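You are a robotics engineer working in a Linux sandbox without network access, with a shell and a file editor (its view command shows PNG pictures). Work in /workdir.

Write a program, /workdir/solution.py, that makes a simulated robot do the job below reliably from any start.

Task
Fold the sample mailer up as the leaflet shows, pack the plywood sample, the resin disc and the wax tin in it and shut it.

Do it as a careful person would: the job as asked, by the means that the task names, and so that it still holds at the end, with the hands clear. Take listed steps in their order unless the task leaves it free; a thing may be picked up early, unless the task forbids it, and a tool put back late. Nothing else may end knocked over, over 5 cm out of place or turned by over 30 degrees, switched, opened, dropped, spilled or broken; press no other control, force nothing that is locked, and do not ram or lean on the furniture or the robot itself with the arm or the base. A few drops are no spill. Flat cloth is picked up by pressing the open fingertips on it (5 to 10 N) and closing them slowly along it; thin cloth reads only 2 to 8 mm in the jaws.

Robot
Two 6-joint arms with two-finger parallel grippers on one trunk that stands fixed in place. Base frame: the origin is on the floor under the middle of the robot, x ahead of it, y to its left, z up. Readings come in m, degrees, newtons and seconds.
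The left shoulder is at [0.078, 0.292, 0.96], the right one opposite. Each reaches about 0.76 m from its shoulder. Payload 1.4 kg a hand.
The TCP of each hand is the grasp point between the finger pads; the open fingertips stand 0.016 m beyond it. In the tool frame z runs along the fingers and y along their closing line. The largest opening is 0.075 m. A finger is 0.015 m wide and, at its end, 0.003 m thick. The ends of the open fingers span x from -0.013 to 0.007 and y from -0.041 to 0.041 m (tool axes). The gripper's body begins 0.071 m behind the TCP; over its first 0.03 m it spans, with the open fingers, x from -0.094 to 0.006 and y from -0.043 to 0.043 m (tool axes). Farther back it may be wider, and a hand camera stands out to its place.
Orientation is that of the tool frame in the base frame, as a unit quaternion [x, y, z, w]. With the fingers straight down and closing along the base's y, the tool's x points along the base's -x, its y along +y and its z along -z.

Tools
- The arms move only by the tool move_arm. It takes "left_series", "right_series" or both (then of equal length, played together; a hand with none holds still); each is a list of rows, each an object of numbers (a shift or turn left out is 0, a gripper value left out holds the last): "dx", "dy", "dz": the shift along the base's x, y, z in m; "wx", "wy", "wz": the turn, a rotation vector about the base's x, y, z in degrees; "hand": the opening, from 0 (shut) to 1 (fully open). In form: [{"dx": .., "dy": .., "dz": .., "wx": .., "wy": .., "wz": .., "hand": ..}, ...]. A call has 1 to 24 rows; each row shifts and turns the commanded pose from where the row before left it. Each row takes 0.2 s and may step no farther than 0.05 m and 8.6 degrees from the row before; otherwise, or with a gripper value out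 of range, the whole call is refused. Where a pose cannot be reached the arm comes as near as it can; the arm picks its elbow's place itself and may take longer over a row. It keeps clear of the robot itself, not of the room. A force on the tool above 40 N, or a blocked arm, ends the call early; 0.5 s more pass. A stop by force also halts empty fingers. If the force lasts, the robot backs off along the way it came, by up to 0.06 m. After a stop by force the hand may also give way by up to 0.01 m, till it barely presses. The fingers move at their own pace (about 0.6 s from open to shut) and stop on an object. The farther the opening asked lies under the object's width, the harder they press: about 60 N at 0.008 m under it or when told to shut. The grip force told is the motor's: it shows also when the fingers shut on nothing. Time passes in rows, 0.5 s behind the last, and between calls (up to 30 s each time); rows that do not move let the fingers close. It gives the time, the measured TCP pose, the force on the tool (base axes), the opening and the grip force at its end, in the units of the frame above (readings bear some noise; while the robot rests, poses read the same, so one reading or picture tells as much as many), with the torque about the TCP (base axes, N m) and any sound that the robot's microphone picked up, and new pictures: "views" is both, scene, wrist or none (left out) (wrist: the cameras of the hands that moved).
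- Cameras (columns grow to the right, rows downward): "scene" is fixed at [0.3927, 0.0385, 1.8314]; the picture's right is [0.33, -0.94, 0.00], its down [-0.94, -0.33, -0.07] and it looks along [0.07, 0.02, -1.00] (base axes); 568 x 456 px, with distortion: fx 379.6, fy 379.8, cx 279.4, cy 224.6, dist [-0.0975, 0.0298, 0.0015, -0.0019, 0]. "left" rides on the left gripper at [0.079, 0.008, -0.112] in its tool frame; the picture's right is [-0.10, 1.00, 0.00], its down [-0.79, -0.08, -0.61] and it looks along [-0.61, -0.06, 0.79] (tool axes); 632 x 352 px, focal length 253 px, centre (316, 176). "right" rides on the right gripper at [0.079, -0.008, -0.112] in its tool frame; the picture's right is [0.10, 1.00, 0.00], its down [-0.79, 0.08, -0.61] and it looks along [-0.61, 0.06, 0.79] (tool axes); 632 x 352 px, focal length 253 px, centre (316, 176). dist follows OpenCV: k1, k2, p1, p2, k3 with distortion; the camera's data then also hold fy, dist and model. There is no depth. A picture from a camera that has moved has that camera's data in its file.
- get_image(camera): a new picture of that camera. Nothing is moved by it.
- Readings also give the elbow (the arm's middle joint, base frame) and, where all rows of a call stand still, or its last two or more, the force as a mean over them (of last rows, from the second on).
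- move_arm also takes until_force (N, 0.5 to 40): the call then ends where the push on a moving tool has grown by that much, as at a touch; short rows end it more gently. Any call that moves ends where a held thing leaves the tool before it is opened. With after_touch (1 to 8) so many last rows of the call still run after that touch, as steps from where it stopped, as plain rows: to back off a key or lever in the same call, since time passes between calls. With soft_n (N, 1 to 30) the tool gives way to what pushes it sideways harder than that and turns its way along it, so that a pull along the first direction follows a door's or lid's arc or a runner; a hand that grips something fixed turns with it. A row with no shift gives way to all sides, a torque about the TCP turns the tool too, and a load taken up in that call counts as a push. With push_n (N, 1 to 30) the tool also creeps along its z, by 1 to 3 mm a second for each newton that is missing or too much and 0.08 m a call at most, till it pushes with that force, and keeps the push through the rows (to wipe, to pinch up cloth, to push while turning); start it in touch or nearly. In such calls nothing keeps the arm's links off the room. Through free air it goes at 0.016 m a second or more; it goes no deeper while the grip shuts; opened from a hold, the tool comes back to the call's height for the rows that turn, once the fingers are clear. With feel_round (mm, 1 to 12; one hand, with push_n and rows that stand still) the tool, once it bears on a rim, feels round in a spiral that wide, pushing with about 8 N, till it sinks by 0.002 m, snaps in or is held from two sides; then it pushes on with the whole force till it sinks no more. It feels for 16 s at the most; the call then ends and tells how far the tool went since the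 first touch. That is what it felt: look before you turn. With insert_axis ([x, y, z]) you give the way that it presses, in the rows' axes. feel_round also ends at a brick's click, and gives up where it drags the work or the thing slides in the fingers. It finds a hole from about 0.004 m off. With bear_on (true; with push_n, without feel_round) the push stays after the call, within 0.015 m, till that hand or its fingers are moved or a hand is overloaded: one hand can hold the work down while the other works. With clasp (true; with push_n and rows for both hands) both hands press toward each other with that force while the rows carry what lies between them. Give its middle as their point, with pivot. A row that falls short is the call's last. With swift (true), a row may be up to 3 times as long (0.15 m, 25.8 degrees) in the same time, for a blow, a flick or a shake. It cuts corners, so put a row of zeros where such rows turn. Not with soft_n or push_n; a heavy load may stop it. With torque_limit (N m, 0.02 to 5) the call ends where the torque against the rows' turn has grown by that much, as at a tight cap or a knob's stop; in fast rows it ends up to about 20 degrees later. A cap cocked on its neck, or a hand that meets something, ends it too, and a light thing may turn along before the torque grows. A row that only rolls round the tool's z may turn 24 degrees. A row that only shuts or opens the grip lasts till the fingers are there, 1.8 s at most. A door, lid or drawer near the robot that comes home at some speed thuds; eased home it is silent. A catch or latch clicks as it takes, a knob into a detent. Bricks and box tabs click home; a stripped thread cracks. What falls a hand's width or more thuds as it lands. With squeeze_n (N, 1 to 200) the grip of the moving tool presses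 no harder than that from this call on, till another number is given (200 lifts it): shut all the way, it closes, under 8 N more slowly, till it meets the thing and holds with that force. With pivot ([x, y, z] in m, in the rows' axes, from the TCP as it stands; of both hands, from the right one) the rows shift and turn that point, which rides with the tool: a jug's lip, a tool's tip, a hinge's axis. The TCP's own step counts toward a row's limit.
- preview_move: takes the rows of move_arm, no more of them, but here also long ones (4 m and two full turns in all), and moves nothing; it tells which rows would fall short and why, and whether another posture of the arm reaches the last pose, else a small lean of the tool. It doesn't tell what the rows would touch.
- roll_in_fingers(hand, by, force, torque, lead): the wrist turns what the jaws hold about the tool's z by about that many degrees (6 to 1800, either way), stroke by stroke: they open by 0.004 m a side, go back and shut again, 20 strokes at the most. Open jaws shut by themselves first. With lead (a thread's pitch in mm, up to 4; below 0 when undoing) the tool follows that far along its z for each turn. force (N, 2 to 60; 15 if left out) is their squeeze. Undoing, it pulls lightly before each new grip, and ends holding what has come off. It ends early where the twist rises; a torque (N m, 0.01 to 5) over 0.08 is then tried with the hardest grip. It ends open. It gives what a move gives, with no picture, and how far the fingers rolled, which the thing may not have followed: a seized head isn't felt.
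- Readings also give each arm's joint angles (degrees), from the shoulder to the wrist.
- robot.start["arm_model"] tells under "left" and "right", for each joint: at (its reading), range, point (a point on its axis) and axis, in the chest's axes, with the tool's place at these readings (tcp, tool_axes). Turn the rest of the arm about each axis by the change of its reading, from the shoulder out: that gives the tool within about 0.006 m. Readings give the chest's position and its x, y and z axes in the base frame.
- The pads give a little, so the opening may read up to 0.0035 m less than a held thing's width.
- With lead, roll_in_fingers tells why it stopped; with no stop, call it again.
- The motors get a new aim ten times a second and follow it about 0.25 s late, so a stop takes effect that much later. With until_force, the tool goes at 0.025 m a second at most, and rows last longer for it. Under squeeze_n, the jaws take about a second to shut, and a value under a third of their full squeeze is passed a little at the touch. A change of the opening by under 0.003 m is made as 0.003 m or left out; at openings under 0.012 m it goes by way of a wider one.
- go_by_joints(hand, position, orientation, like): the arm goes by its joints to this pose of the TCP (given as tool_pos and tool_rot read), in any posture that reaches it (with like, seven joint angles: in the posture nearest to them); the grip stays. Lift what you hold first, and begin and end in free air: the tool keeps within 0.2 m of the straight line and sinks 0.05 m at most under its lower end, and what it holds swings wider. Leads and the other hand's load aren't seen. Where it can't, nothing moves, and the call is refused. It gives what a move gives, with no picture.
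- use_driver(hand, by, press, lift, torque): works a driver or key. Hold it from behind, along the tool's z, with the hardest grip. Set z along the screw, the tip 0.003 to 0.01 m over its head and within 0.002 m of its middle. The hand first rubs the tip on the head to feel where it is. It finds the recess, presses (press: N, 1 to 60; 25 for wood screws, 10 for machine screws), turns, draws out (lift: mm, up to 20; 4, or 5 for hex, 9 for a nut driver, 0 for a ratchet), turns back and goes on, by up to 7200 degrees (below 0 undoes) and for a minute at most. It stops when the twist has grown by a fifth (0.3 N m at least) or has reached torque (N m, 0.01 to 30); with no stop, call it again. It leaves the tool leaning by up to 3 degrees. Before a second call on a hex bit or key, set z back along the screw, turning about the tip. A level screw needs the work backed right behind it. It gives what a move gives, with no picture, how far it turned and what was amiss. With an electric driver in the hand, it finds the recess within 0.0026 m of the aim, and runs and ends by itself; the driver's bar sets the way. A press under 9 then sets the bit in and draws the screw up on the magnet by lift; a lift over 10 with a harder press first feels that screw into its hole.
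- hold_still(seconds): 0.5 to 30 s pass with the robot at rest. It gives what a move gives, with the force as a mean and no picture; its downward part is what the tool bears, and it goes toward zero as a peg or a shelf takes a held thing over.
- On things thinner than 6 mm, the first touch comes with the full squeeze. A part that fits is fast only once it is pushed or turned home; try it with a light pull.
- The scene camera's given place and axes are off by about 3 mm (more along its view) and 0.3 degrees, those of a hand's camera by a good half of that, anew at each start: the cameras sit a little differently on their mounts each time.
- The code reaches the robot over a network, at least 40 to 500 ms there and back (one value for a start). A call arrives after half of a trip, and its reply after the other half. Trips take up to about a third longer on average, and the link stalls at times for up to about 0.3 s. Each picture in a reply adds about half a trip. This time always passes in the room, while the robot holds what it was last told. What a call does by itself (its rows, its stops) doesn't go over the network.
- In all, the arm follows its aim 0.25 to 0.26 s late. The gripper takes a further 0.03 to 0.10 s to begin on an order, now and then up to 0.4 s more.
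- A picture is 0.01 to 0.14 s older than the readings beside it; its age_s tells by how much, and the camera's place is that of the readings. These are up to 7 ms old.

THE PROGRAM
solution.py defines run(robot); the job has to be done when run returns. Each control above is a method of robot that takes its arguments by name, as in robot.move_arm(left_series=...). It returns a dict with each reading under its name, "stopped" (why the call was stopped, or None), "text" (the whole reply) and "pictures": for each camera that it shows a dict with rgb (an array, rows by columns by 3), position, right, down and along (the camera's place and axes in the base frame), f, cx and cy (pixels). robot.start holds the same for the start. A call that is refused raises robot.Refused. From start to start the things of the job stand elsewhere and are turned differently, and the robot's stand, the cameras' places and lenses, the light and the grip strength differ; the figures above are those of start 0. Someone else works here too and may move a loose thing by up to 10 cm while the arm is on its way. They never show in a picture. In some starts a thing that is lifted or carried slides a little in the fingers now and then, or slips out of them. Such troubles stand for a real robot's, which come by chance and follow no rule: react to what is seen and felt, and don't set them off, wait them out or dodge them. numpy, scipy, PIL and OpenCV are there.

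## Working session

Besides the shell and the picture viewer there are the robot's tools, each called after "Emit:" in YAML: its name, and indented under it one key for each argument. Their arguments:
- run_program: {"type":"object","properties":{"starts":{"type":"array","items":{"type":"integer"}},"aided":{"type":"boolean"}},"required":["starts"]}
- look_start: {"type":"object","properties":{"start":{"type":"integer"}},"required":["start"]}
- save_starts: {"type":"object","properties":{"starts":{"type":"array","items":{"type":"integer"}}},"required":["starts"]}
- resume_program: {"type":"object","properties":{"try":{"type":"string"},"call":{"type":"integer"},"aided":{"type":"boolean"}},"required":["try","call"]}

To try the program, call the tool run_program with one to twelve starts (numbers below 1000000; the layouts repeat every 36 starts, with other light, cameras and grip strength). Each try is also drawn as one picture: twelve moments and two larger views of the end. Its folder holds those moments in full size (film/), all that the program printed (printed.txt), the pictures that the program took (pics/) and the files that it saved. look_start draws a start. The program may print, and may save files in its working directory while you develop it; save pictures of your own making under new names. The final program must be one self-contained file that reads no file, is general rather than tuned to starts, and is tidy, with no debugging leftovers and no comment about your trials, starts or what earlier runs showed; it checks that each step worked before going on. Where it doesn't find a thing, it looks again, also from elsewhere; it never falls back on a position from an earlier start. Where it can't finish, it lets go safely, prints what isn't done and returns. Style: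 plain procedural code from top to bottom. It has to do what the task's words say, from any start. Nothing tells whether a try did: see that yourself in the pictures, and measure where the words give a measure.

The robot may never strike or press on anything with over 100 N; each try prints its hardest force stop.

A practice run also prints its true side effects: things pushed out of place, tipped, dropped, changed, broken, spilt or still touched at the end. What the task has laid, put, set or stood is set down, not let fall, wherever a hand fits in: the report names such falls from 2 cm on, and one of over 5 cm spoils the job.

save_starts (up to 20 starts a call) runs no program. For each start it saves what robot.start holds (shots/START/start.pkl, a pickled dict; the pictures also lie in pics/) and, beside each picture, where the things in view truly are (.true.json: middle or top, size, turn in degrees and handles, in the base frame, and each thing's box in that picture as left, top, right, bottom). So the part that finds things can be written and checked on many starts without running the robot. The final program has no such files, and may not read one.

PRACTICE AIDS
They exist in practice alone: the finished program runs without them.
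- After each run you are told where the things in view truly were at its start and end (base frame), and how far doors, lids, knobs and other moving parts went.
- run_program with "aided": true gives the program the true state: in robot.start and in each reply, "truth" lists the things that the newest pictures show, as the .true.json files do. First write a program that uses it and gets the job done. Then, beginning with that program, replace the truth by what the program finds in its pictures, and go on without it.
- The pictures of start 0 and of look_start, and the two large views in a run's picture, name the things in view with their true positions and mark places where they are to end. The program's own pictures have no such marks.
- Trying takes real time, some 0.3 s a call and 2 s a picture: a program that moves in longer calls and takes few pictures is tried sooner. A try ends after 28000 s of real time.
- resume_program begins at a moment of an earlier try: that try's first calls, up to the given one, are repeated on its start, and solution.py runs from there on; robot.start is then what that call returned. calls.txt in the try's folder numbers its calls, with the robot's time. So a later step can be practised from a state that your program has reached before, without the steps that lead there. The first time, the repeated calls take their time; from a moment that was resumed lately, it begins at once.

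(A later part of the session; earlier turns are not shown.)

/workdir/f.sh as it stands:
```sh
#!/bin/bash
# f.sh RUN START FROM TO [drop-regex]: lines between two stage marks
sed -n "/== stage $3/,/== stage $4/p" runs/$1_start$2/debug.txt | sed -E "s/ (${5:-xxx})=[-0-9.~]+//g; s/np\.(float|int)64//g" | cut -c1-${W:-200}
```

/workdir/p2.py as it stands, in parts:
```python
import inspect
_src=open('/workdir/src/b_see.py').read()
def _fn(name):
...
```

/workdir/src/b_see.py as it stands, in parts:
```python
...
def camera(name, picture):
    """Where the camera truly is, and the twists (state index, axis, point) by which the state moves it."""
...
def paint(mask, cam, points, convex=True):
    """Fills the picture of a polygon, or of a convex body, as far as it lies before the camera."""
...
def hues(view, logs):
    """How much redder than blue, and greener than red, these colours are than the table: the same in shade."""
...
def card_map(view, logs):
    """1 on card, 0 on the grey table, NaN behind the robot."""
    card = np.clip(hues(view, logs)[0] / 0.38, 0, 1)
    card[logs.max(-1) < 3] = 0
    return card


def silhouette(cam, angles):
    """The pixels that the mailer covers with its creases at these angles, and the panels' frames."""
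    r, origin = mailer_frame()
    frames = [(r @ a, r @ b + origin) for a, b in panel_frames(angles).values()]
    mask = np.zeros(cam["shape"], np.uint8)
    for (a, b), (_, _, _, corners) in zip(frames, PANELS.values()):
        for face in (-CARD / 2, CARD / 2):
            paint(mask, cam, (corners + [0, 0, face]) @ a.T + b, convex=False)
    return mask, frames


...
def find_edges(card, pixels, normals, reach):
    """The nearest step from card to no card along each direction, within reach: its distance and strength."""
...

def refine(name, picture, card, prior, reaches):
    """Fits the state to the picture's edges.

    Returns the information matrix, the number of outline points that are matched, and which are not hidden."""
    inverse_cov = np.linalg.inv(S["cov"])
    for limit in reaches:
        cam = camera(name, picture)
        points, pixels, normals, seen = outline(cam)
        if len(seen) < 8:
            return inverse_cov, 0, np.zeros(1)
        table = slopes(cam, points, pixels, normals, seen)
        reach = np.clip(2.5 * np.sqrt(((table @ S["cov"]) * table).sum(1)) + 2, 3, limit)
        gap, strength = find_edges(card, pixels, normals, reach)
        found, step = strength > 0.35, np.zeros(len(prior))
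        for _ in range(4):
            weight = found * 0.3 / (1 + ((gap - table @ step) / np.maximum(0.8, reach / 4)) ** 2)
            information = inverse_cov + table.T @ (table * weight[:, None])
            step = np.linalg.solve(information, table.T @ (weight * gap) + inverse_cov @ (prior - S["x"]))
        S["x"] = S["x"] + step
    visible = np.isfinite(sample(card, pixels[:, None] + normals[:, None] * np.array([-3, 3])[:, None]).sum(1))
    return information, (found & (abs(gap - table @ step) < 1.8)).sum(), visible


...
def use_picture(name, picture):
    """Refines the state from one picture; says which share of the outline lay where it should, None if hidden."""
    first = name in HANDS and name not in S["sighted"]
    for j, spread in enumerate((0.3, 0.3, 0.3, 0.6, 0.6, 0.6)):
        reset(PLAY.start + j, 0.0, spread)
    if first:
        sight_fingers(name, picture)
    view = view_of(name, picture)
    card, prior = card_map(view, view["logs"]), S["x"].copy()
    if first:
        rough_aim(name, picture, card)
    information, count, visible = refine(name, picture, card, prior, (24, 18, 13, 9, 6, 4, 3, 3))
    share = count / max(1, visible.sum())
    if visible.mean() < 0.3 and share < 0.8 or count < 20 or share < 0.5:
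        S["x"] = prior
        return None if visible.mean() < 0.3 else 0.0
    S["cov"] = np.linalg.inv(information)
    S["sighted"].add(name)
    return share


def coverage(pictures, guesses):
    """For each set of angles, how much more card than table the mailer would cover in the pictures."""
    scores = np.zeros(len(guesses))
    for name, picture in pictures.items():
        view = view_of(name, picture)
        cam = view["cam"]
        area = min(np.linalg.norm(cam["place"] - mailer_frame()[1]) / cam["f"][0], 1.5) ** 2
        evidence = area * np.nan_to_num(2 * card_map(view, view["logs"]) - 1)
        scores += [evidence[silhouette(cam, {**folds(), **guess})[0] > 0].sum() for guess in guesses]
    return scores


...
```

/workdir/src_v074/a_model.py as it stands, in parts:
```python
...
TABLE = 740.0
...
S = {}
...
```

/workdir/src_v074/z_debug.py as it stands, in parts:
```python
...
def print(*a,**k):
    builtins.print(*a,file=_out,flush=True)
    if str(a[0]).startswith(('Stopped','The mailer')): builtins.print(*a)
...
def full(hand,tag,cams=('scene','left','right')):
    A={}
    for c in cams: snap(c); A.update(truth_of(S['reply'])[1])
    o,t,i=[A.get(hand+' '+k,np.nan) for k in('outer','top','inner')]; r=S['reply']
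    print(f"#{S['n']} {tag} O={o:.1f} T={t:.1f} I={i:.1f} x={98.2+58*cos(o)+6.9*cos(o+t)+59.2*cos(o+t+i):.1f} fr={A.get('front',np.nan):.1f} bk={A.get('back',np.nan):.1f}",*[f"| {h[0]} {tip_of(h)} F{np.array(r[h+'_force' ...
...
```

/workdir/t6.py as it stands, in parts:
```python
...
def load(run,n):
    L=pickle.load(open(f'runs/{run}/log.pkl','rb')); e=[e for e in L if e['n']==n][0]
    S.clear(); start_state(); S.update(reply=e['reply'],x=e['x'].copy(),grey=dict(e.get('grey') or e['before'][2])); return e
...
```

View /workdir/v/a.png

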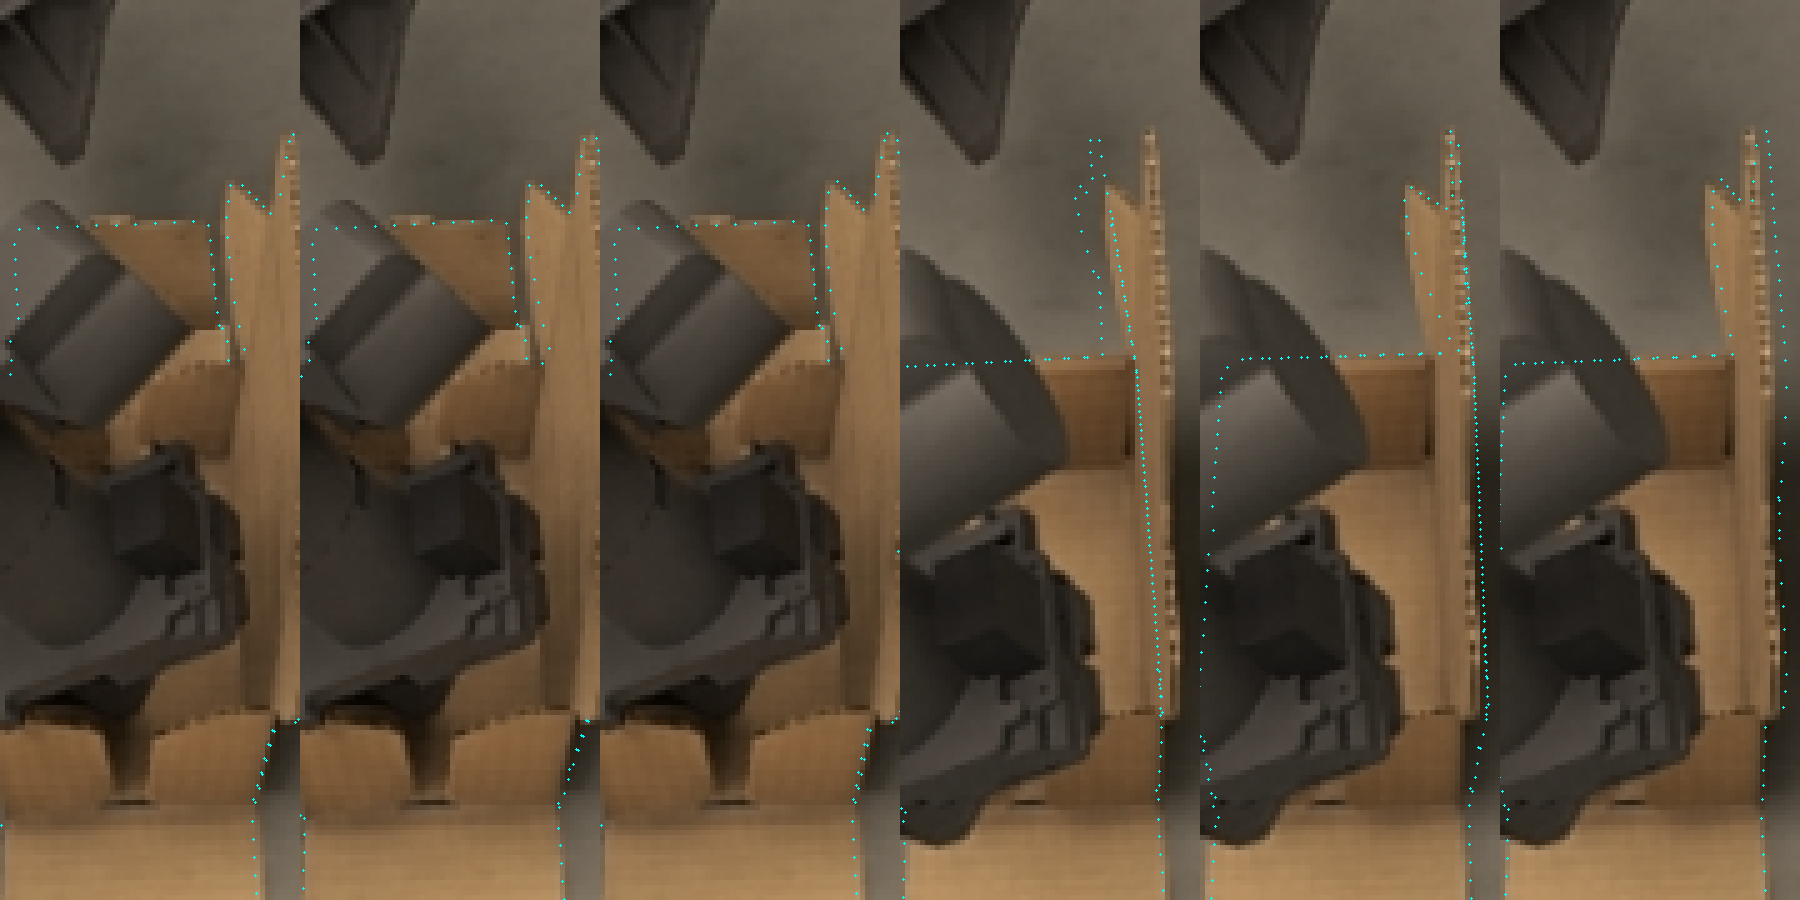

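```bash
cd /workdir && cat > s2.py <<'E'
import glob,re,collections,numpy as np
D=collections.defaultdict(list)
for f in sorted(glob.glob('runs/07[0-3]_*/debug.txt')+glob.glob('runs/08*/debug.txt')):
    if '082_start35' in f: continue
    st=0; nl=0
    for l in open(f):
        m=re.match(r'\s+== stage (\d)',l)
        if m: st=int(m[1])
        m=re.match(r'#\d+ \S+ (check \w+( wing)?|side|squared|locked \[.*?\]|in box|released|above flap)',l)
        if not m: continue
        tag=m[1]
        if tag.startswith('locked'): nl=tag.count("'")//2; tag='locked'
        for k in('lid','back','flap','front'):
            v=re.search(r'\b'+k+r'=(-?[\d.]+)',l)
            if v: D[(st,nl,tag,k)].append(float(v[1]))
for k in sorted(D):
    if len(D[k])>4: print(k,len(D[k]),np.percentile(D[k],[0,5,50,95,100]).round(1))
E
python3 s2.py
```

```text
(1, 0, 'check back', 'back') 52 [20.  39.1 42.6 44.2 44.7]
(1, 0, 'check back', 'front') 65 [26.5 27.9 29.1 30.  30.2]
(1, 0, 'check back', 'lid') 51 [0.3 0.9 1.  1.  1.1]
(1, 0, 'check front', 'back') 35 [-0.8 -0.7 -0.4 -0.3 -0.3]
(1, 0, 'check front', 'front') 52 [26.5 27.9 28.8 29.5 29.8]
(1, 0, 'check front', 'lid') 7 [-0.5 -0.5 -0.4  0.1  0.3]
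(2, 0, 'check back', 'back') 49 [80.3 80.4 80.6 80.8 80.9]
(2, 0, 'check back', 'flap') 26 [0.4 0.5 0.8 1.5 1.5]
(2, 0, 'check back', 'front') 37 [78.8 79.7 80.5 81.4 82.3]
(2, 0, 'check back', 'lid') 49 [1.4 1.4 3.7 4.6 4.8]
(2, 0, 'check front', 'back') 66 [37.7 37.8 41.2 43.4 44. ]
(2, 0, 'check front', 'front') 70 [30.2 40.8 82.9 85.4 85.4]
(2, 0, 'check front', 'lid') 56 [-0.3  0.3  0.7  0.9  1. ]
(3, 0, 'check left', 'back') 98 [65.5 66.9 69.7 72.2 73.2]
(3, 0, 'check left', 'front') 98 [70.7 71.2 76.8 81.7 83.3]
(3, 0, 'check left', 'lid') 18 [0.8 0.9 3.2 4.4 4.5]
(4, 0, 'check right', 'back') 98 [63.2 63.2 64.8 66.7 68. ]
(4, 0, 'check right', 'front') 98 [69.3 70.2 72.  74.4 74.9]
(5, 0, 'side', 'back') 197 [63.4 63.6 65.6 80.9 81.1]
(5, 0, 'side', 'front') 197 [69.3 70.1 72.1 83.9 84.6]
(5, 0, 'side', 'lid') 192 [0.7 0.8 3.2 4.2 4.8]
(5, 0, 'squared', 'back') 50 [80.5 80.6 80.8 81.1 81.1]
(5, 0, 'squared', 'front') 50 [81.2 82.5 83.2 84.5 84.6]
(5, 0, 'squared', 'lid') 50 [1.4 1.4 3.6 4.6 4.8]
(5, 1, 'locked', 'lid') 9 [-1.5 -1.5  0.8  1.8  2.3]
(5, 1, 'side', 'back') 148 [85.2 86.2 87.8 88.4 88.4]
(5, 1, 'side', 'front') 148 [88.3 88.4 88.5 88.6 89.3]
(5, 1, 'side', 'lid') 102 [-3.1 -2.3 -0.4  1.2  1.7]
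(5, 2, 'locked', 'flap') 7 [1.1 1.1 1.2 1.3 1.3]
(5, 2, 'locked', 'lid') 33 [-1.5 -1.4  0.8  1.7  1.9]
(6, 2, 'in box', 'back') 209 [88.9 89.  89.1 89.3 89.4]
(6, 2, 'in box', 'flap') 291 [0.3 0.4 0.9 1.2 1.3]
(6, 2, 'in box', 'front') 303 [89.2 89.4 89.4 89.5 89.5]
(6, 2, 'in box', 'lid') 303 [-1.5 -1.5  0.8  1.7  1.9]
(6, 2, 'released', 'back') 147 [88.3 88.6 89.1 89.3 89.4]
(6, 2, 'released', 'front') 147 [89.2 89.4 89.4 89.5 89.5]
(6, 2, 'released', 'lid') 124 [-3.  -2.4  0.4  1.5  1.7]
(7, 2, 'check flap', 'back') 36 [89.1 89.2 89.2 89.3 89.3]
(7, 2, 'check flap', 'flap') 55 [-1.5 -1.3 42.9 46.4 47.7]
(7, 2, 'check flap', 'lid') 55 [-6.6 -4.1 -1.6 -0.7 -0.4]
(7, 2, 'check front', 'back') 10 [89.2 89.2 89.4 89.9 90.1]
(7, 2, 'check front', 'flap') 8 [0.4 0.4 0.6 0.8 0.9]
(7, 2, 'check front', 'front') 10 [89.5 89.5 89.6 89.8 89.8]
(7, 2, 'check front', 'lid') 10 [-1.1 -0.1  1.6  2.4  2.5]
(7, 2, 'check left wing', 'back') 51 [89.2 89.2 89.5 89.8 90.2]
(7, 2, 'check left wing', 'front') 51 [89.2 89.4 89.8 90.2 90.4]
(7, 2, 'check left wing', 'lid') 45 [-1.2 -0.9  1.5  2.5  3. ]
(7, 2, 'check right wing', 'back') 51 [89.2 89.4 89.8 90.3 90.4]
(7, 2, 'check right wing', 'flap') 9 [0.4 0.4 0.7 1.  1.1]
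(7, 2, 'check right wing', 'front') 51 [88.5 89.2 89.8 90.1 90.2]
(7, 2, 'check right wing', 'lid') 45 [-1.  -0.2  2.2  3.2  3.5]
(8, 2, 'above flap', 'back') 51 [89.1 89.2 89.2 89.3 91.2]
(8, 2, 'above flap', 'flap') 52 [38.5 40.7 44.1 62.1 95.6]
(8, 2, 'above flap', 'front') 22 [89.3 89.4 89.8 90.8 90.8]
(8, 2, 'above flap', 'lid') 52 [-6.6 -4.1 -1.6 26.5 53. ]
```

```bash
cd /workdir && cp -r src src_v082 && python3 - <<'E'
import re
p='/workdir/src/b_see.py'; s=open(p).read()
s=s.replace('''def silhouette(cam, angles):''','''def card_on_table(view):
    """The view's card map, NaN also where the floor lies behind, which is as brown as card."""
    rim = [[S["edge"] + 3, y, TABLE] for y in range(-800, 801, 50)] + [[-300, y, TABLE] for y in (800, -800)]
    floor = np.zeros(view["cam"]["shape"], np.uint8)
    paint(floor, view["cam"], np.array(rim, float), convex=False)
    return np.where(floor, np.float32(np.nan), card_map(view, view["logs"]))


def silhouette(cam, angles):''')
s=s.replace('''def refine(name, picture, card, prior, reaches):
    """Fits the state to the picture's edges.
''','''def refine(name, picture, card, tint, prior):
    """Fits the state to the picture's edges, found in the card map and placed by the tint, which blur does not widen.
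''')
s=s.replace("    for limit in reaches:\n        cam = camera(name, picture)","    for limit in (24, 18, 13, 9, 6, 4, 3, 3):\n        cam = camera(name, picture)")
s=s.replace('''        found, step = strength > 0.35''','''        gap += find_edges(tint, pixels + (gap[:, None] - 1) * normals, normals, np.full(len(gap), 4.0))[0] - 1
        found, step = strength > 0.35''')
s=s.replace('''    card, prior = card_map(view, view["logs"]), S["x"].copy()
''','''    card, prior = card_on_table(view), S["x"].copy()
    tint = np.exp(view["logs"][..., 0]) * (1 - np.exp(-hues(view, view["logs"])[0])) / 255
''')
s=s.replace("refine(name, picture, card, prior, (24, 18, 13, 9, 6, 4, 3, 3))","refine(name, picture, card, tint, prior)")
s=s.replace('np.nan_to_num(2 * card_map(view, view["logs"]) - 1)','np.nan_to_num(2 * card_on_table(view) - 1)')
open(p,'w').write(s)
E
diff src_v082/b_see.py src/b_see.py; grep -H "^    edge" runs/07[0-3]_*/debug.txt runs/08*/debug.txt | awk '$3>290{print $1,$3}' | sed 's/runs.//; s/.debug.txt://' | tr '\n' ';'; sed -n 38,84p src/e_arrange.py
```

```text
175a176,183
> def card_on_table(view):
>     """The view's card map, NaN also where the floor lies behind, which is as brown as card."""
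>     rim = [[S["edge"] + 3, y, TABLE] for y in range(-800, 801, 50)] + [[-300, y, TABLE] for y in (800, -800)]
>     floor = np.zeros(view["cam"]["shape"], np.uint8)
>     paint(floor, view["cam"], np.array(rim, float), convex=False)
>     return np.where(floor, np.float32(np.nan), card_map(view, view["logs"]))
> 
> 
234,235c242,243
< def refine(name, picture, card, prior, reaches):
<     """Fits the state to the picture's edges.
---
> def refine(name, picture, card, tint, prior):
>     """Fits the state to the picture's edges, found in the card map and placed by the tint, which blur does not widen.
239c247
<     for limit in reaches:
---
>     for limit in (24, 18, 13, 9, 6, 4, 3, 3):
246a255
>         gap += find_edges(tint, pixels + (gap[:, None] - 1) * normals, normals, np.full(len(gap), 4.0))[0] - 1
303c312,313
<     card, prior = card_map(view, view["logs"]), S["x"].copy()
---
>     card, prior = card_on_table(view), S["x"].copy()
>     tint = np.exp(view["logs"][..., 0]) * (1 - np.exp(-hues(view, view["logs"])[0])) / 255
306c316
<     information, count, visible = refine(name, picture, card, prior, (24, 18, 13, 9, 6, 4, 3, 3))
---
>     information, count, visible = refine(name, picture, card, tint, prior)
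323c333
<         evidence = area * np.nan_to_num(2 * card_map(view, view["logs"]) - 1)
---
>         evidence = area * np.nan_to_num(2 * card_on_table(view) - 1)
070_start53 310.0;070_start71 360.0;070_start71 360.0;072_start107 360.0;072_start36 308.0;072_start45 308.0;072_start89 310.0;073_start125 312.0;073_start143 358.0;073_start81 308.0;081_start2069 310.0;081_start2096 310.0;082_start107 360.0;082_start2093 302.0;082_start35 360.0;082_start71 362.0;def sweep_views():
    """Views of the whole table by all cameras, with the hands out of the way, and again from other places."""
    for x, y in ((300, 390), (260, 520), (450, 330), (250, 230)):
        move(250, **{hand: way_to(hand, aside(hand, x, y), 200) for hand in HANDS})
        yield [shoot(name) for name in ("scene", *HANDS)]


def search_mailer():
    for views in sweep_views():
        before = belief()
        if find_mailer(views) > 0.3 and agreed(look("scene", *HANDS)):
            return
        recall(before)
    raise Trouble("the mailer is not to be seen")


def search_items(items):
    missing = list(items)
    for views in sweep_views():
        for item in list(missing):
            score, place = max((find_item(item, view) for view in views), key=lambda found: found[0])
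            if score > 0.45:
                S["items"][item] = place
                missing.remove(item)
        if not missing:
            return
    raise Trouble(f"the {missing[0]} is not to be seen")


def survey():
    """Finds the mailer, the table's edge, the leaflet and the samples, and learns how the wrists truly stand."""
    search_mailer()
    middle = mailer_frame()[1] + mailer_frame()[0] @ [0, MIDDLE.imag, 0]
    for height, out, turned in ((130, 170, 0), (70, 160, 35)):
        paths = {}
        for hand in HANDS:
            place = np.clip(middle[:2] + [2 * turned - 110, 0], [260, -60], [430, 110]) + [0, out * SIDE[hand]]
            heading = np.degrees(np.arctan2(*(middle[:2] - place)[::-1]))
            paths[hand] = [pose_at(place, height, held(np.clip(heading, -85, 85), 8, 180), 75)]
        move(250, **paths)
        look(*HANDS)
    move(250, **{hand: [pose_at((380, 260 * SIDE[hand]), 200, held(-15 * SIDE[hand], 28, 180), 75)] for hand in HANDS})
    ahead, views = [shoot(hand) for hand in HANDS], next(sweep_views())
    S.update(edge=find_table_edge(views), leaflet=find_leaflet([views[0], *ahead]))
    search_items(SIZE)
```

```bash
cd /workdir && cp src_v082/b_see.py pold.py && time (python3 rp.py - 082_start107 082_start71 082_start2093 081_start2069 081_start2096 073_start143 073_start81 > /tmp/new.txt & python3 rp.py pold.py 082_start107 082_start71 082_start2093 081_start2069 081_start2096 073_start143 073_start81 > /tmp/old.txt; wait); cat /tmp/old.txt; echo; cat /tmp/new.txt
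```

```text
082_start107   fr  -0.0/ 1.4 bk  -0.4/ 1.3 bk7  -1.3/ 1.5 lid7  +1.9/ 2.3 W  +0.7/ 1.3 O  -0.1/ 0.7 sh 0.98 0.90
082_start71    fr  +0.4/ 0.6 bk  -0.6/ 1.2 bk7  -1.0/ 1.2 lid7  +0.9/ 1.0 W  +0.5/ 1.8 O  -0.8/ 1.0 sh 0.95 0.87
082_start2093  fr  -0.2/ 1.7 bk  -0.1/ 0.8 bk7  -0.1/ 0.7 lid7  +0.4/ 1.5 W  -0.7/ 1.3 O  -0.1/ 0.8 sh 1.01 0.92
081_start2069  fr  -0.6/ 9.4 bk  -0.6/ 1.1 bk7  -1.1/ 1.2 lid7  +1.7/ 2.9 W  +0.3/ 0.9 O  -0.5/ 0.8 sh 1.02 0.92
081_start2096  fr  -1.3/ 2.2 bk  -0.7/ 1.2 bk7  -0.7/ 0.9 lid7  +1.0/ 1.6 W  -0.0/ 1.9 O  -0.5/ 0.6 sh 0.99 0.92
073_start143   fr  -0.2/ 1.0 bk  -0.4/ 1.9 bk7  -2.1/ 2.3 lid7  +3.4/ 4.4 W  +0.6/ 1.7 O  -0.8/ 0.9 sh 0.96 0.87
073_start81    fr  -0.6/ 1.8 bk  -0.6/ 1.2 bk7  -1.3/ 1.7 lid7  +2.2/ 3.1 W  +0.5/ 1.3 O  -0.4/ 0.7 sh 0.99 0.92

082_start107   fr  +0.1/ 1.3 bk  +0.6/ 1.2 bk7  -0.8/ 1.0 lid7  +1.3/ 1.5 W  +0.0/ 0.9 O  +0.2/ 0.6 sh 1.04 0.94
082_start71    fr  +0.4/ 2.2 bk  +0.5/ 1.1 bk7  -1.0/ 1.3 lid7  +0.9/ 1.8 W  +0.2/ 2.1 O  -0.3/ 0.5 sh 0.97 0.92
082_start2093  fr  +0.1/ 1.8 bk  +0.4/ 0.8 bk7  -0.1/ 0.7 lid7  -0.1/ 1.3 W  -0.9/ 1.4 O  -0.4/ 0.5 sh 1.04 0.95
081_start2069  fr  -0.6/11.7 bk  +0.2/ 0.7 bk7  -0.6/ 0.7 lid7  +0.2/ 2.1 W  -0.2/ 1.1 O  -0.3/ 0.4 sh 1.02 0.95
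081_start2096  fr  -1.1/ 2.1 bk  -0.2/ 0.6 bk7  -0.5/ 0.6 lid7  +0.3/ 1.0 W  -0.1/ 1.2 O  -0.2/ 0.3 sh 1.00 0.95
073_start143   fr  -0.2/ 2.3 bk  +0.4/ 1.9 bk7  -1.6/ 1.7 lid7  +2.3/ 3.0 W  +0.8/ 2.2 O  -0.5/ 0.7 sh 0.99 0.90
073_start81    fr  +0.5/ 1.5 bk  -0.2/ 1.0 bk7  -1.0/ 1.4 lid7  +1.5/ 2.2 W  +0.4/ 1.2 O  -0.2/ 0.5 sh 1.01 0.94
real	2m56.029s
user	5m45.860s
sys	0m1.302s
```

```bash
cd /workdir && cat > s3.py <<'E'
import pickle,numpy as np,re,sys
np.set_printoptions(precision=1,suppress=True)
run=sys.argv[1]; out=pickle.load(open(f'/tmp/rp_-_{run}.pkl','rb'))
M={m[0]:m[2] for m in pickle.load(open(f'runs/{run}/moves.pkl','rb'))}
for o in out:
    if int(sys.argv[2])<=o['stage']<=int(sys.argv[3]):
        r=M[max(k for k in M if k<=o['n'])]; t=[t for t in r.get('truth',[]) if t['name']=='sample mailer']
        d=o['pose']-[t[0]['centre'][0]*1000,t[0]['centre'][1]*1000,t[0]['yaw']] if t else None
        print(o['n'],o['stage'],d,' '.join(f"{k[0]}{v if v is None else round(v,2)}" for k,v in o['shares'].items()),' '.join(f"{k[:1]+k.split()[-1][:2]}={v:+.0f}" for k,v in o['err'].items() if k in('front','back','lid','left wing','right wing')))
E
python3 s3.py 081_start2069 2 4; W=170 ./f.sh 081 2069 2 3 'LFE|LBE|RFE|RBE|LI|RI|RW|RT'
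```

```text
284 2 [ 0.3  0.7 -0.1] s0.98 l0.98 r0.96 lwi=+0
286 2 [-0.1  1.3 -0.1] r0.94 ffr=-0 bba=+0 lli=-1
296 2 [ 1.  -0.7 -0.1] l1.1 ffr=-0 bba=+0 lli=-1
313 2 [-0.1 -1.4 -0.1] s0.95 l0.92 ffr=-0 bba=+2 lli=-1
317 2 [ 0.5  0.1 -0.1] s0.97 l0.92 r0.91 lwi=+0
319 2 [ 1.6 -0.6 -0. ] r0.83 
346 2 [ 1.5  0.5 -0.1] s1.01 r0.87 bba=+0 lli=-0 lwi=+7
353 2 [ 0.4  1.4 -0.2] s1.02 l0.91 lwi=-2
357 3 [ 0.8  2.  -0.1] s1.09 l0.94 r0.81 lwi=-0
360 3 [ 0.4  1.5 -0.5] r0.85 ffr=+2 bba=+0 lli=+1 lwi=-1
382 3 [ 0.1  0.6 -0.3] s0.98 l0.82 bba=-0 lwi=-1
396 3 [-1.4  0.1  1.5] s0.96 l0.59 bba=-0 lli=+1
402 4 [ 0.5 -0.4  0.4] s1.07 l0.95 r0.84 lwi=-1
405 4 [ 0.6 -0.1  0.4] l0.82 ffr=+12 bba=-0 lli=+0 lwi=-1
424 4 [-0.8  0.1  0.5] s1.03 r0.78 bba=-0
438 4 [-0.3 -0.3 -0.4] s1.02 r0.76 bba=+0 lwi=-1
    == stage 2
#308 434s/586 held L [ 37.8 -10.3  31.4] F[-4.1  1.4  8. ] o0 front=138.5 back=42.1 lid=0.6 M[417.   5. 741.] -97 t0
#313 439s/595 check front front=82.0 back=42.1 lid=0.6 M[417.   5. 742.] -97 t0
   est  [415.    2.4 -97. ] front=82~1 back=44~0 LW=33~1
#341 486s/660 held L [ 62.  -96.8  92. ] F[2.  0.7 1.7] o0 front=79.4 lid=14.1 flap=0.7 LW=25.0 M[409.  12. 742.] -94 t0
#346 492s/671 check back back=80.7 lid=3.4 flap=0.7 LW=25.0 M[409.  12. 742.] -94 t0
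   est  [408.6  12.4 -93.9] front=82~0 back=80~1 lid=4~1 LW=32~1
#349 503s/683 wing pinched L [ 72.2  61.  105.7] F[-3.3 -0.2  1.7] o2 back=80.1 lid=4.7 flap=0.7 LW=4.1 M[409.  12. 742.] -94 t0
#353 508s/690 check left wing LW=15.2 M[409.  12. 741.] -94 t0
   est  [407.9  13.2 -94.1] front=82~0 back=79~1 lid=5~1 LW=14~1
   checkpoint 353
    == stage 3
```

```bash
cd /workdir && for s in 2013 1010 2012 2014 2031 2084 2086 2093 2098 71 107; do echo "== $s"; awk '/== stage/{st=$3} /!!/ && !/heard: click/{print "  st" st, substr($0,1,170)} /TROUBLE|BLOCKED|blocked/{print "  st" st, substr($0,1,120)}' runs/082_start$s/debug.txt; done
```

```text
== 2013
== 1010
  st8    !! 834 ['stopped in row 1 (right hand): the held thing left the tool; the commanded pose is now the measured one']
== 2012
== 2014
  st8    !! 733 ['stopped in row 1 (right hand): the held thing left the tool; the commanded pose is now the measured one']
== 2031
  st8    !! 763 ['stopped in row 1 (right hand): the held thing left the tool; the commanded pose is now the measured one']
== 2084
  st1    !! 159 ['the right forearm leant on something, up to 4 N']
  st5    !! 534 ['stopped in row 1 (left hand): the force on the tool passed its limit at 40 N (the readings are from after the stop); the commanded pose is now the measured on
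  st7     TROUBLE the flap does not stay bent
  st7     TROUBLE the flap does not stay bent
== 2086
  st5    !! 517 ['stopped in row 1 (left hand): the force on the tool passed its limit at 40 N (the readings are from after the stop); the commanded pose is now the measured on
== 2093
== 2098
  st5    !! 490 ['stopped in row 1 (right hand): the force on the tool passed its limit at 40 N (the readings are from after the stop); the commanded pose is now the measured o
  st8    !! 815 ['stopped in row 1 (right hand): the held thing left the tool; the commanded pose is now the measured one']
== 71
== 107
```

```bash
cd /workdir && cat > s4.py <<'E'
import pickle,numpy as np,sys
np.set_printoptions(precision=0,suppress=True)
for run,hand,a,b in (('082_start2086','left',462,532),('082_start2098','right',400,505),('082_start2084','left',466,548)):
    M=pickle.load(open(f'runs/{run}/moves.pkl','rb'))
    print(run,' '.join(f"{m[0]}:{m[2][hand+'_force'][2]:.0f}/{np.linalg.norm(m[2][hand+'_force']):.0f}" for m in M if a<=m[0]<=b))
E
python3 s4.py; grep -B6 -A3 "!! 490" runs/082_start2098/debug.txt | cut -c1-170;  grep -B3 -A3 "!! 517" runs/082_start2086/debug.txt | cut -c1-170
```

```text
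082_start2086 463:5/5 464:15/16 465:18/19 466:20/21 467:20/21 468:20/21 469:25/27 470:26/28 473:25/27 475:25/27 476:25/27 477:25/27 478:25/27 479:24/26 480:25/28 481:25/27 482:23/25 483:24/26 484:23/26 485:23/26 486:23/25 487:23/25 489:24/25 490:23/25 491:22/24 492:22/24 493:22/24 494:22/24 497:21/22 498:21/23 499:20/22 500:20/21 501:21/22 502:20/21 503:21/23 504:20/21 507:19/20 508:20/21 509:18/20 510:19/20 511:19/20 512:19/21 513:19/21 514:19/21 515:20/21 516:19/20 517:2/2 518:2/3 519:3/4 520:2/3 521:2/3 522:2/3 523:2/2 524:3/3 525:3/3 526:3/3 527:3/4 528:4/4 529:4/4 530:3/3 531:2/2 532:3/3
082_start2098 402:-0/4 403:1/3 405:10/11 406:18/20 407:19/20 408:20/21 409:22/23 410:25/27 411:26/28 414:25/27 416:24/26 417:24/26 418:24/26 419:24/26 420:24/26 421:25/27 422:24/27 423:26/28 424:24/26 425:24/26 426:24/26 427:24/26 429:23/25 430:22/24 431:22/24 432:22/25 433:23/25 434:23/25 435:24/26 436:24/26 437:23/24 438:24/25 439:23/25 440:23/25 442:22/25 443:23/25 444:23/25 445:22/24 446:22/24 447:22/23 450:22/23 451:20/21 452:19/20 453:18/20 454:18/20 455:20/21 456:19/20 457:19/20 460:18/19 461:18/19 462:19/20 463:20/21 464:17/19 465:17/18 466:16/18 467:18/19 468:16/18 469:17/18 470:16/17 471:16/17 472:16/17 473:16/17 474:16/18 475:16/17 476:16/17 477:16/17 480:15/16 481:16/17 482:15/16 483:16/17 484:16/17 485:16/17 486:15/16 487:16/17 488:14/15 489:16/16 490:1/3 491:2/3 492:2/3 493:2/3 494:2/3 495:1/2 496:2/3 497:2/4 498:2/2 499:2/3 500:2/3 501:2/3 502:2/2 503:2/4 504:1/2 505:2/2
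082_start2084 466:-0/6 467:2/4 469:3/3 470:5/6 471:13/13 472:19/20 473:21/24 474:25/29 475:24/27 478:23/25 480:23/25 481:22/25 482:23/25 483:22/25 484:22/25 485:23/25 486:22/24 487:22/25 488:22/24 489:22/24 490:22/24 491:22/24 493:21/22 494:22/23 495:20/21 496:20/21 497:21/22 498:20/21 499:20/22 500:20/22 501:20/21 502:21/22 503:20/21 504:20/21 506:20/22 507:19/20 508:19/21 509:18/20 510:19/21 511:18/20 514:19/20 515:18/19 516:17/18 517:16/17 518:17/19 519:16/18 520:16/17 521:16/17 524:16/17 525:16/17 526:15/16 527:15/16 528:15/16 529:15/17 530:15/16 531:15/16 532:15/16 533:14/15 534:1/2 535:1/1 536:2/2 537:1/2 538:1/1 539:2/2 540:2/3 541:1/1 542:1/2 543:1/1 544:2/2 545:2/2 546:1/2 547:2/2 548:1/1
#465 498s/809 held L [ 64.6  48.2 171.7] F[ 0.8  0.6 -1.7] o0 front=72.7 back=84.9 lid=9.2 flap=3.4 LFE=88.2 LW=12.8 LI=1.6 RFE=94.1 RBE=87.7 RW=-1.3 RO=0.5 RT=0.9 M[406.
#473 510s/828 held L [ 39.1 -51.4  48.8] F[-3.3  0.4  0.1] o0 front=91.2 back=80.8 lid=4.5 LFE=88.2 LBE=85.3 LO=36.7 LT=54.1 LI=1.6 RFE=94.1 RBE=87.7 RW=-1.3 RO=0.5 RT=0.
#476 514s/835 squared front=83.4 back=80.8 lid=4.5 LW=12.8 LO=36.7 LT=54.1 LI=1.6 RFE=94.1 RBE=87.7 RW=-1.3 RO=0.5 RT=0.9 M[406.  11. 741.] -91 t0
#479 516s/841 side front=83.4 back=80.8 lid=4.5 LFE=88.2 LW=12.8 LO=36.7 LT=54.1 LI=1.6 RFE=94.1 RBE=87.7 RW=-1.3 RO=0.5 RT=0.9 M[407.  11. 741.] -91 t0
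   est  [412.1  12.3 -92.1] front=81~4 back=79~2 lid=5~3 LFE=90~6 LBE=84~1 LW=13~0 LO=35~1 LT=62~4 LI=-5~5 RFE=92~8 RBE=87~1
#480 518s/845 before L [148.6 -16.8  16.8] F[-0.8  1.   2.4] o54 front=83.4 back=80.8 lid=4.5 LFE=88.2 LBE=85.3 LW=12.8 LO=55.1 LT=101.9 LI=5.0 RFE=94.1 RBE=87.7 RW=-1.3 
   !! 490 ['stopped in row 1 (right hand): the force on the tool passed its limit at 40 N (the readings are from after the stop); the commanded pose is now the measured o
#491 squeezed fr=83.3 bk=81.1 O=90.0 T=68.3 I=111.8 tab x=91.89 z=2.65 open 8.5 grip 57 F[-0.9  1.   1.6] tip [92.9  1.6 12.6]
   !! 496 ['heard: click']
#498 dragged 17 fr=87.5 bk=87.0 O=90.4 T=91.2 I=89.3 tab x=91.83 z=-0.09 open 9.2 grip 23 F[-8.8  2.  22.7] tip [91.9  7.3 16.4]
#506 578s/962 side front=88.5 back=88.2 lid=1.0 LFE=89.4 LBE=89.4 LW=15.0 LO=89.5 LT=94.2 LI=85.1 RW=-1.3 RT=56.7 RI=1.2 M[423.  -3. 741.] -98 t0
   est  [417.7   1.3 -97.3] front=88~2 back=88~0 LFE=90~2 LBE=90~2 LW=16~1 LO=90~0 LT=90~2 LI=90~2 RFE=90~7 RBE=86~1 RO=36~1 RT=61~4 RI=-3~5
#507 581s/965 before R [151.8 -17.7  16.9] F[-2.2 -1.8  4.8] o54 front=88.5 back=88.3 lid=1.0 LFE=89.4 LBE=89.4 LW=15.0 LO=89.5 LT=94.2 LI=85.1 RFE=89.4 RBE=86.3 RW=-1.3 
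   !! 517 ['stopped in row 1 (left hand): the force on the tool passed its limit at 40 N (the readings are from after the stop); the commanded pose is now the measured on
#518 squeezed fr=88.3 bk=nan O=90.1 T=67.9 I=112.1 tab x=91.80 z=2.68 open 8.4 grip 58 F[1.5 0.7 6.9] tip [93.3  0.9 13.2]
   !! 523 ['heard: click']
#525 dragged 17 fr=88.8 bk=nan O=90.4 T=94.0 I=86.5 tab x=91.85 z=-0.42 open 9.5 grip 15 F[-9.  -1.2 20. ] tip [94.2  3.  15.2]
```

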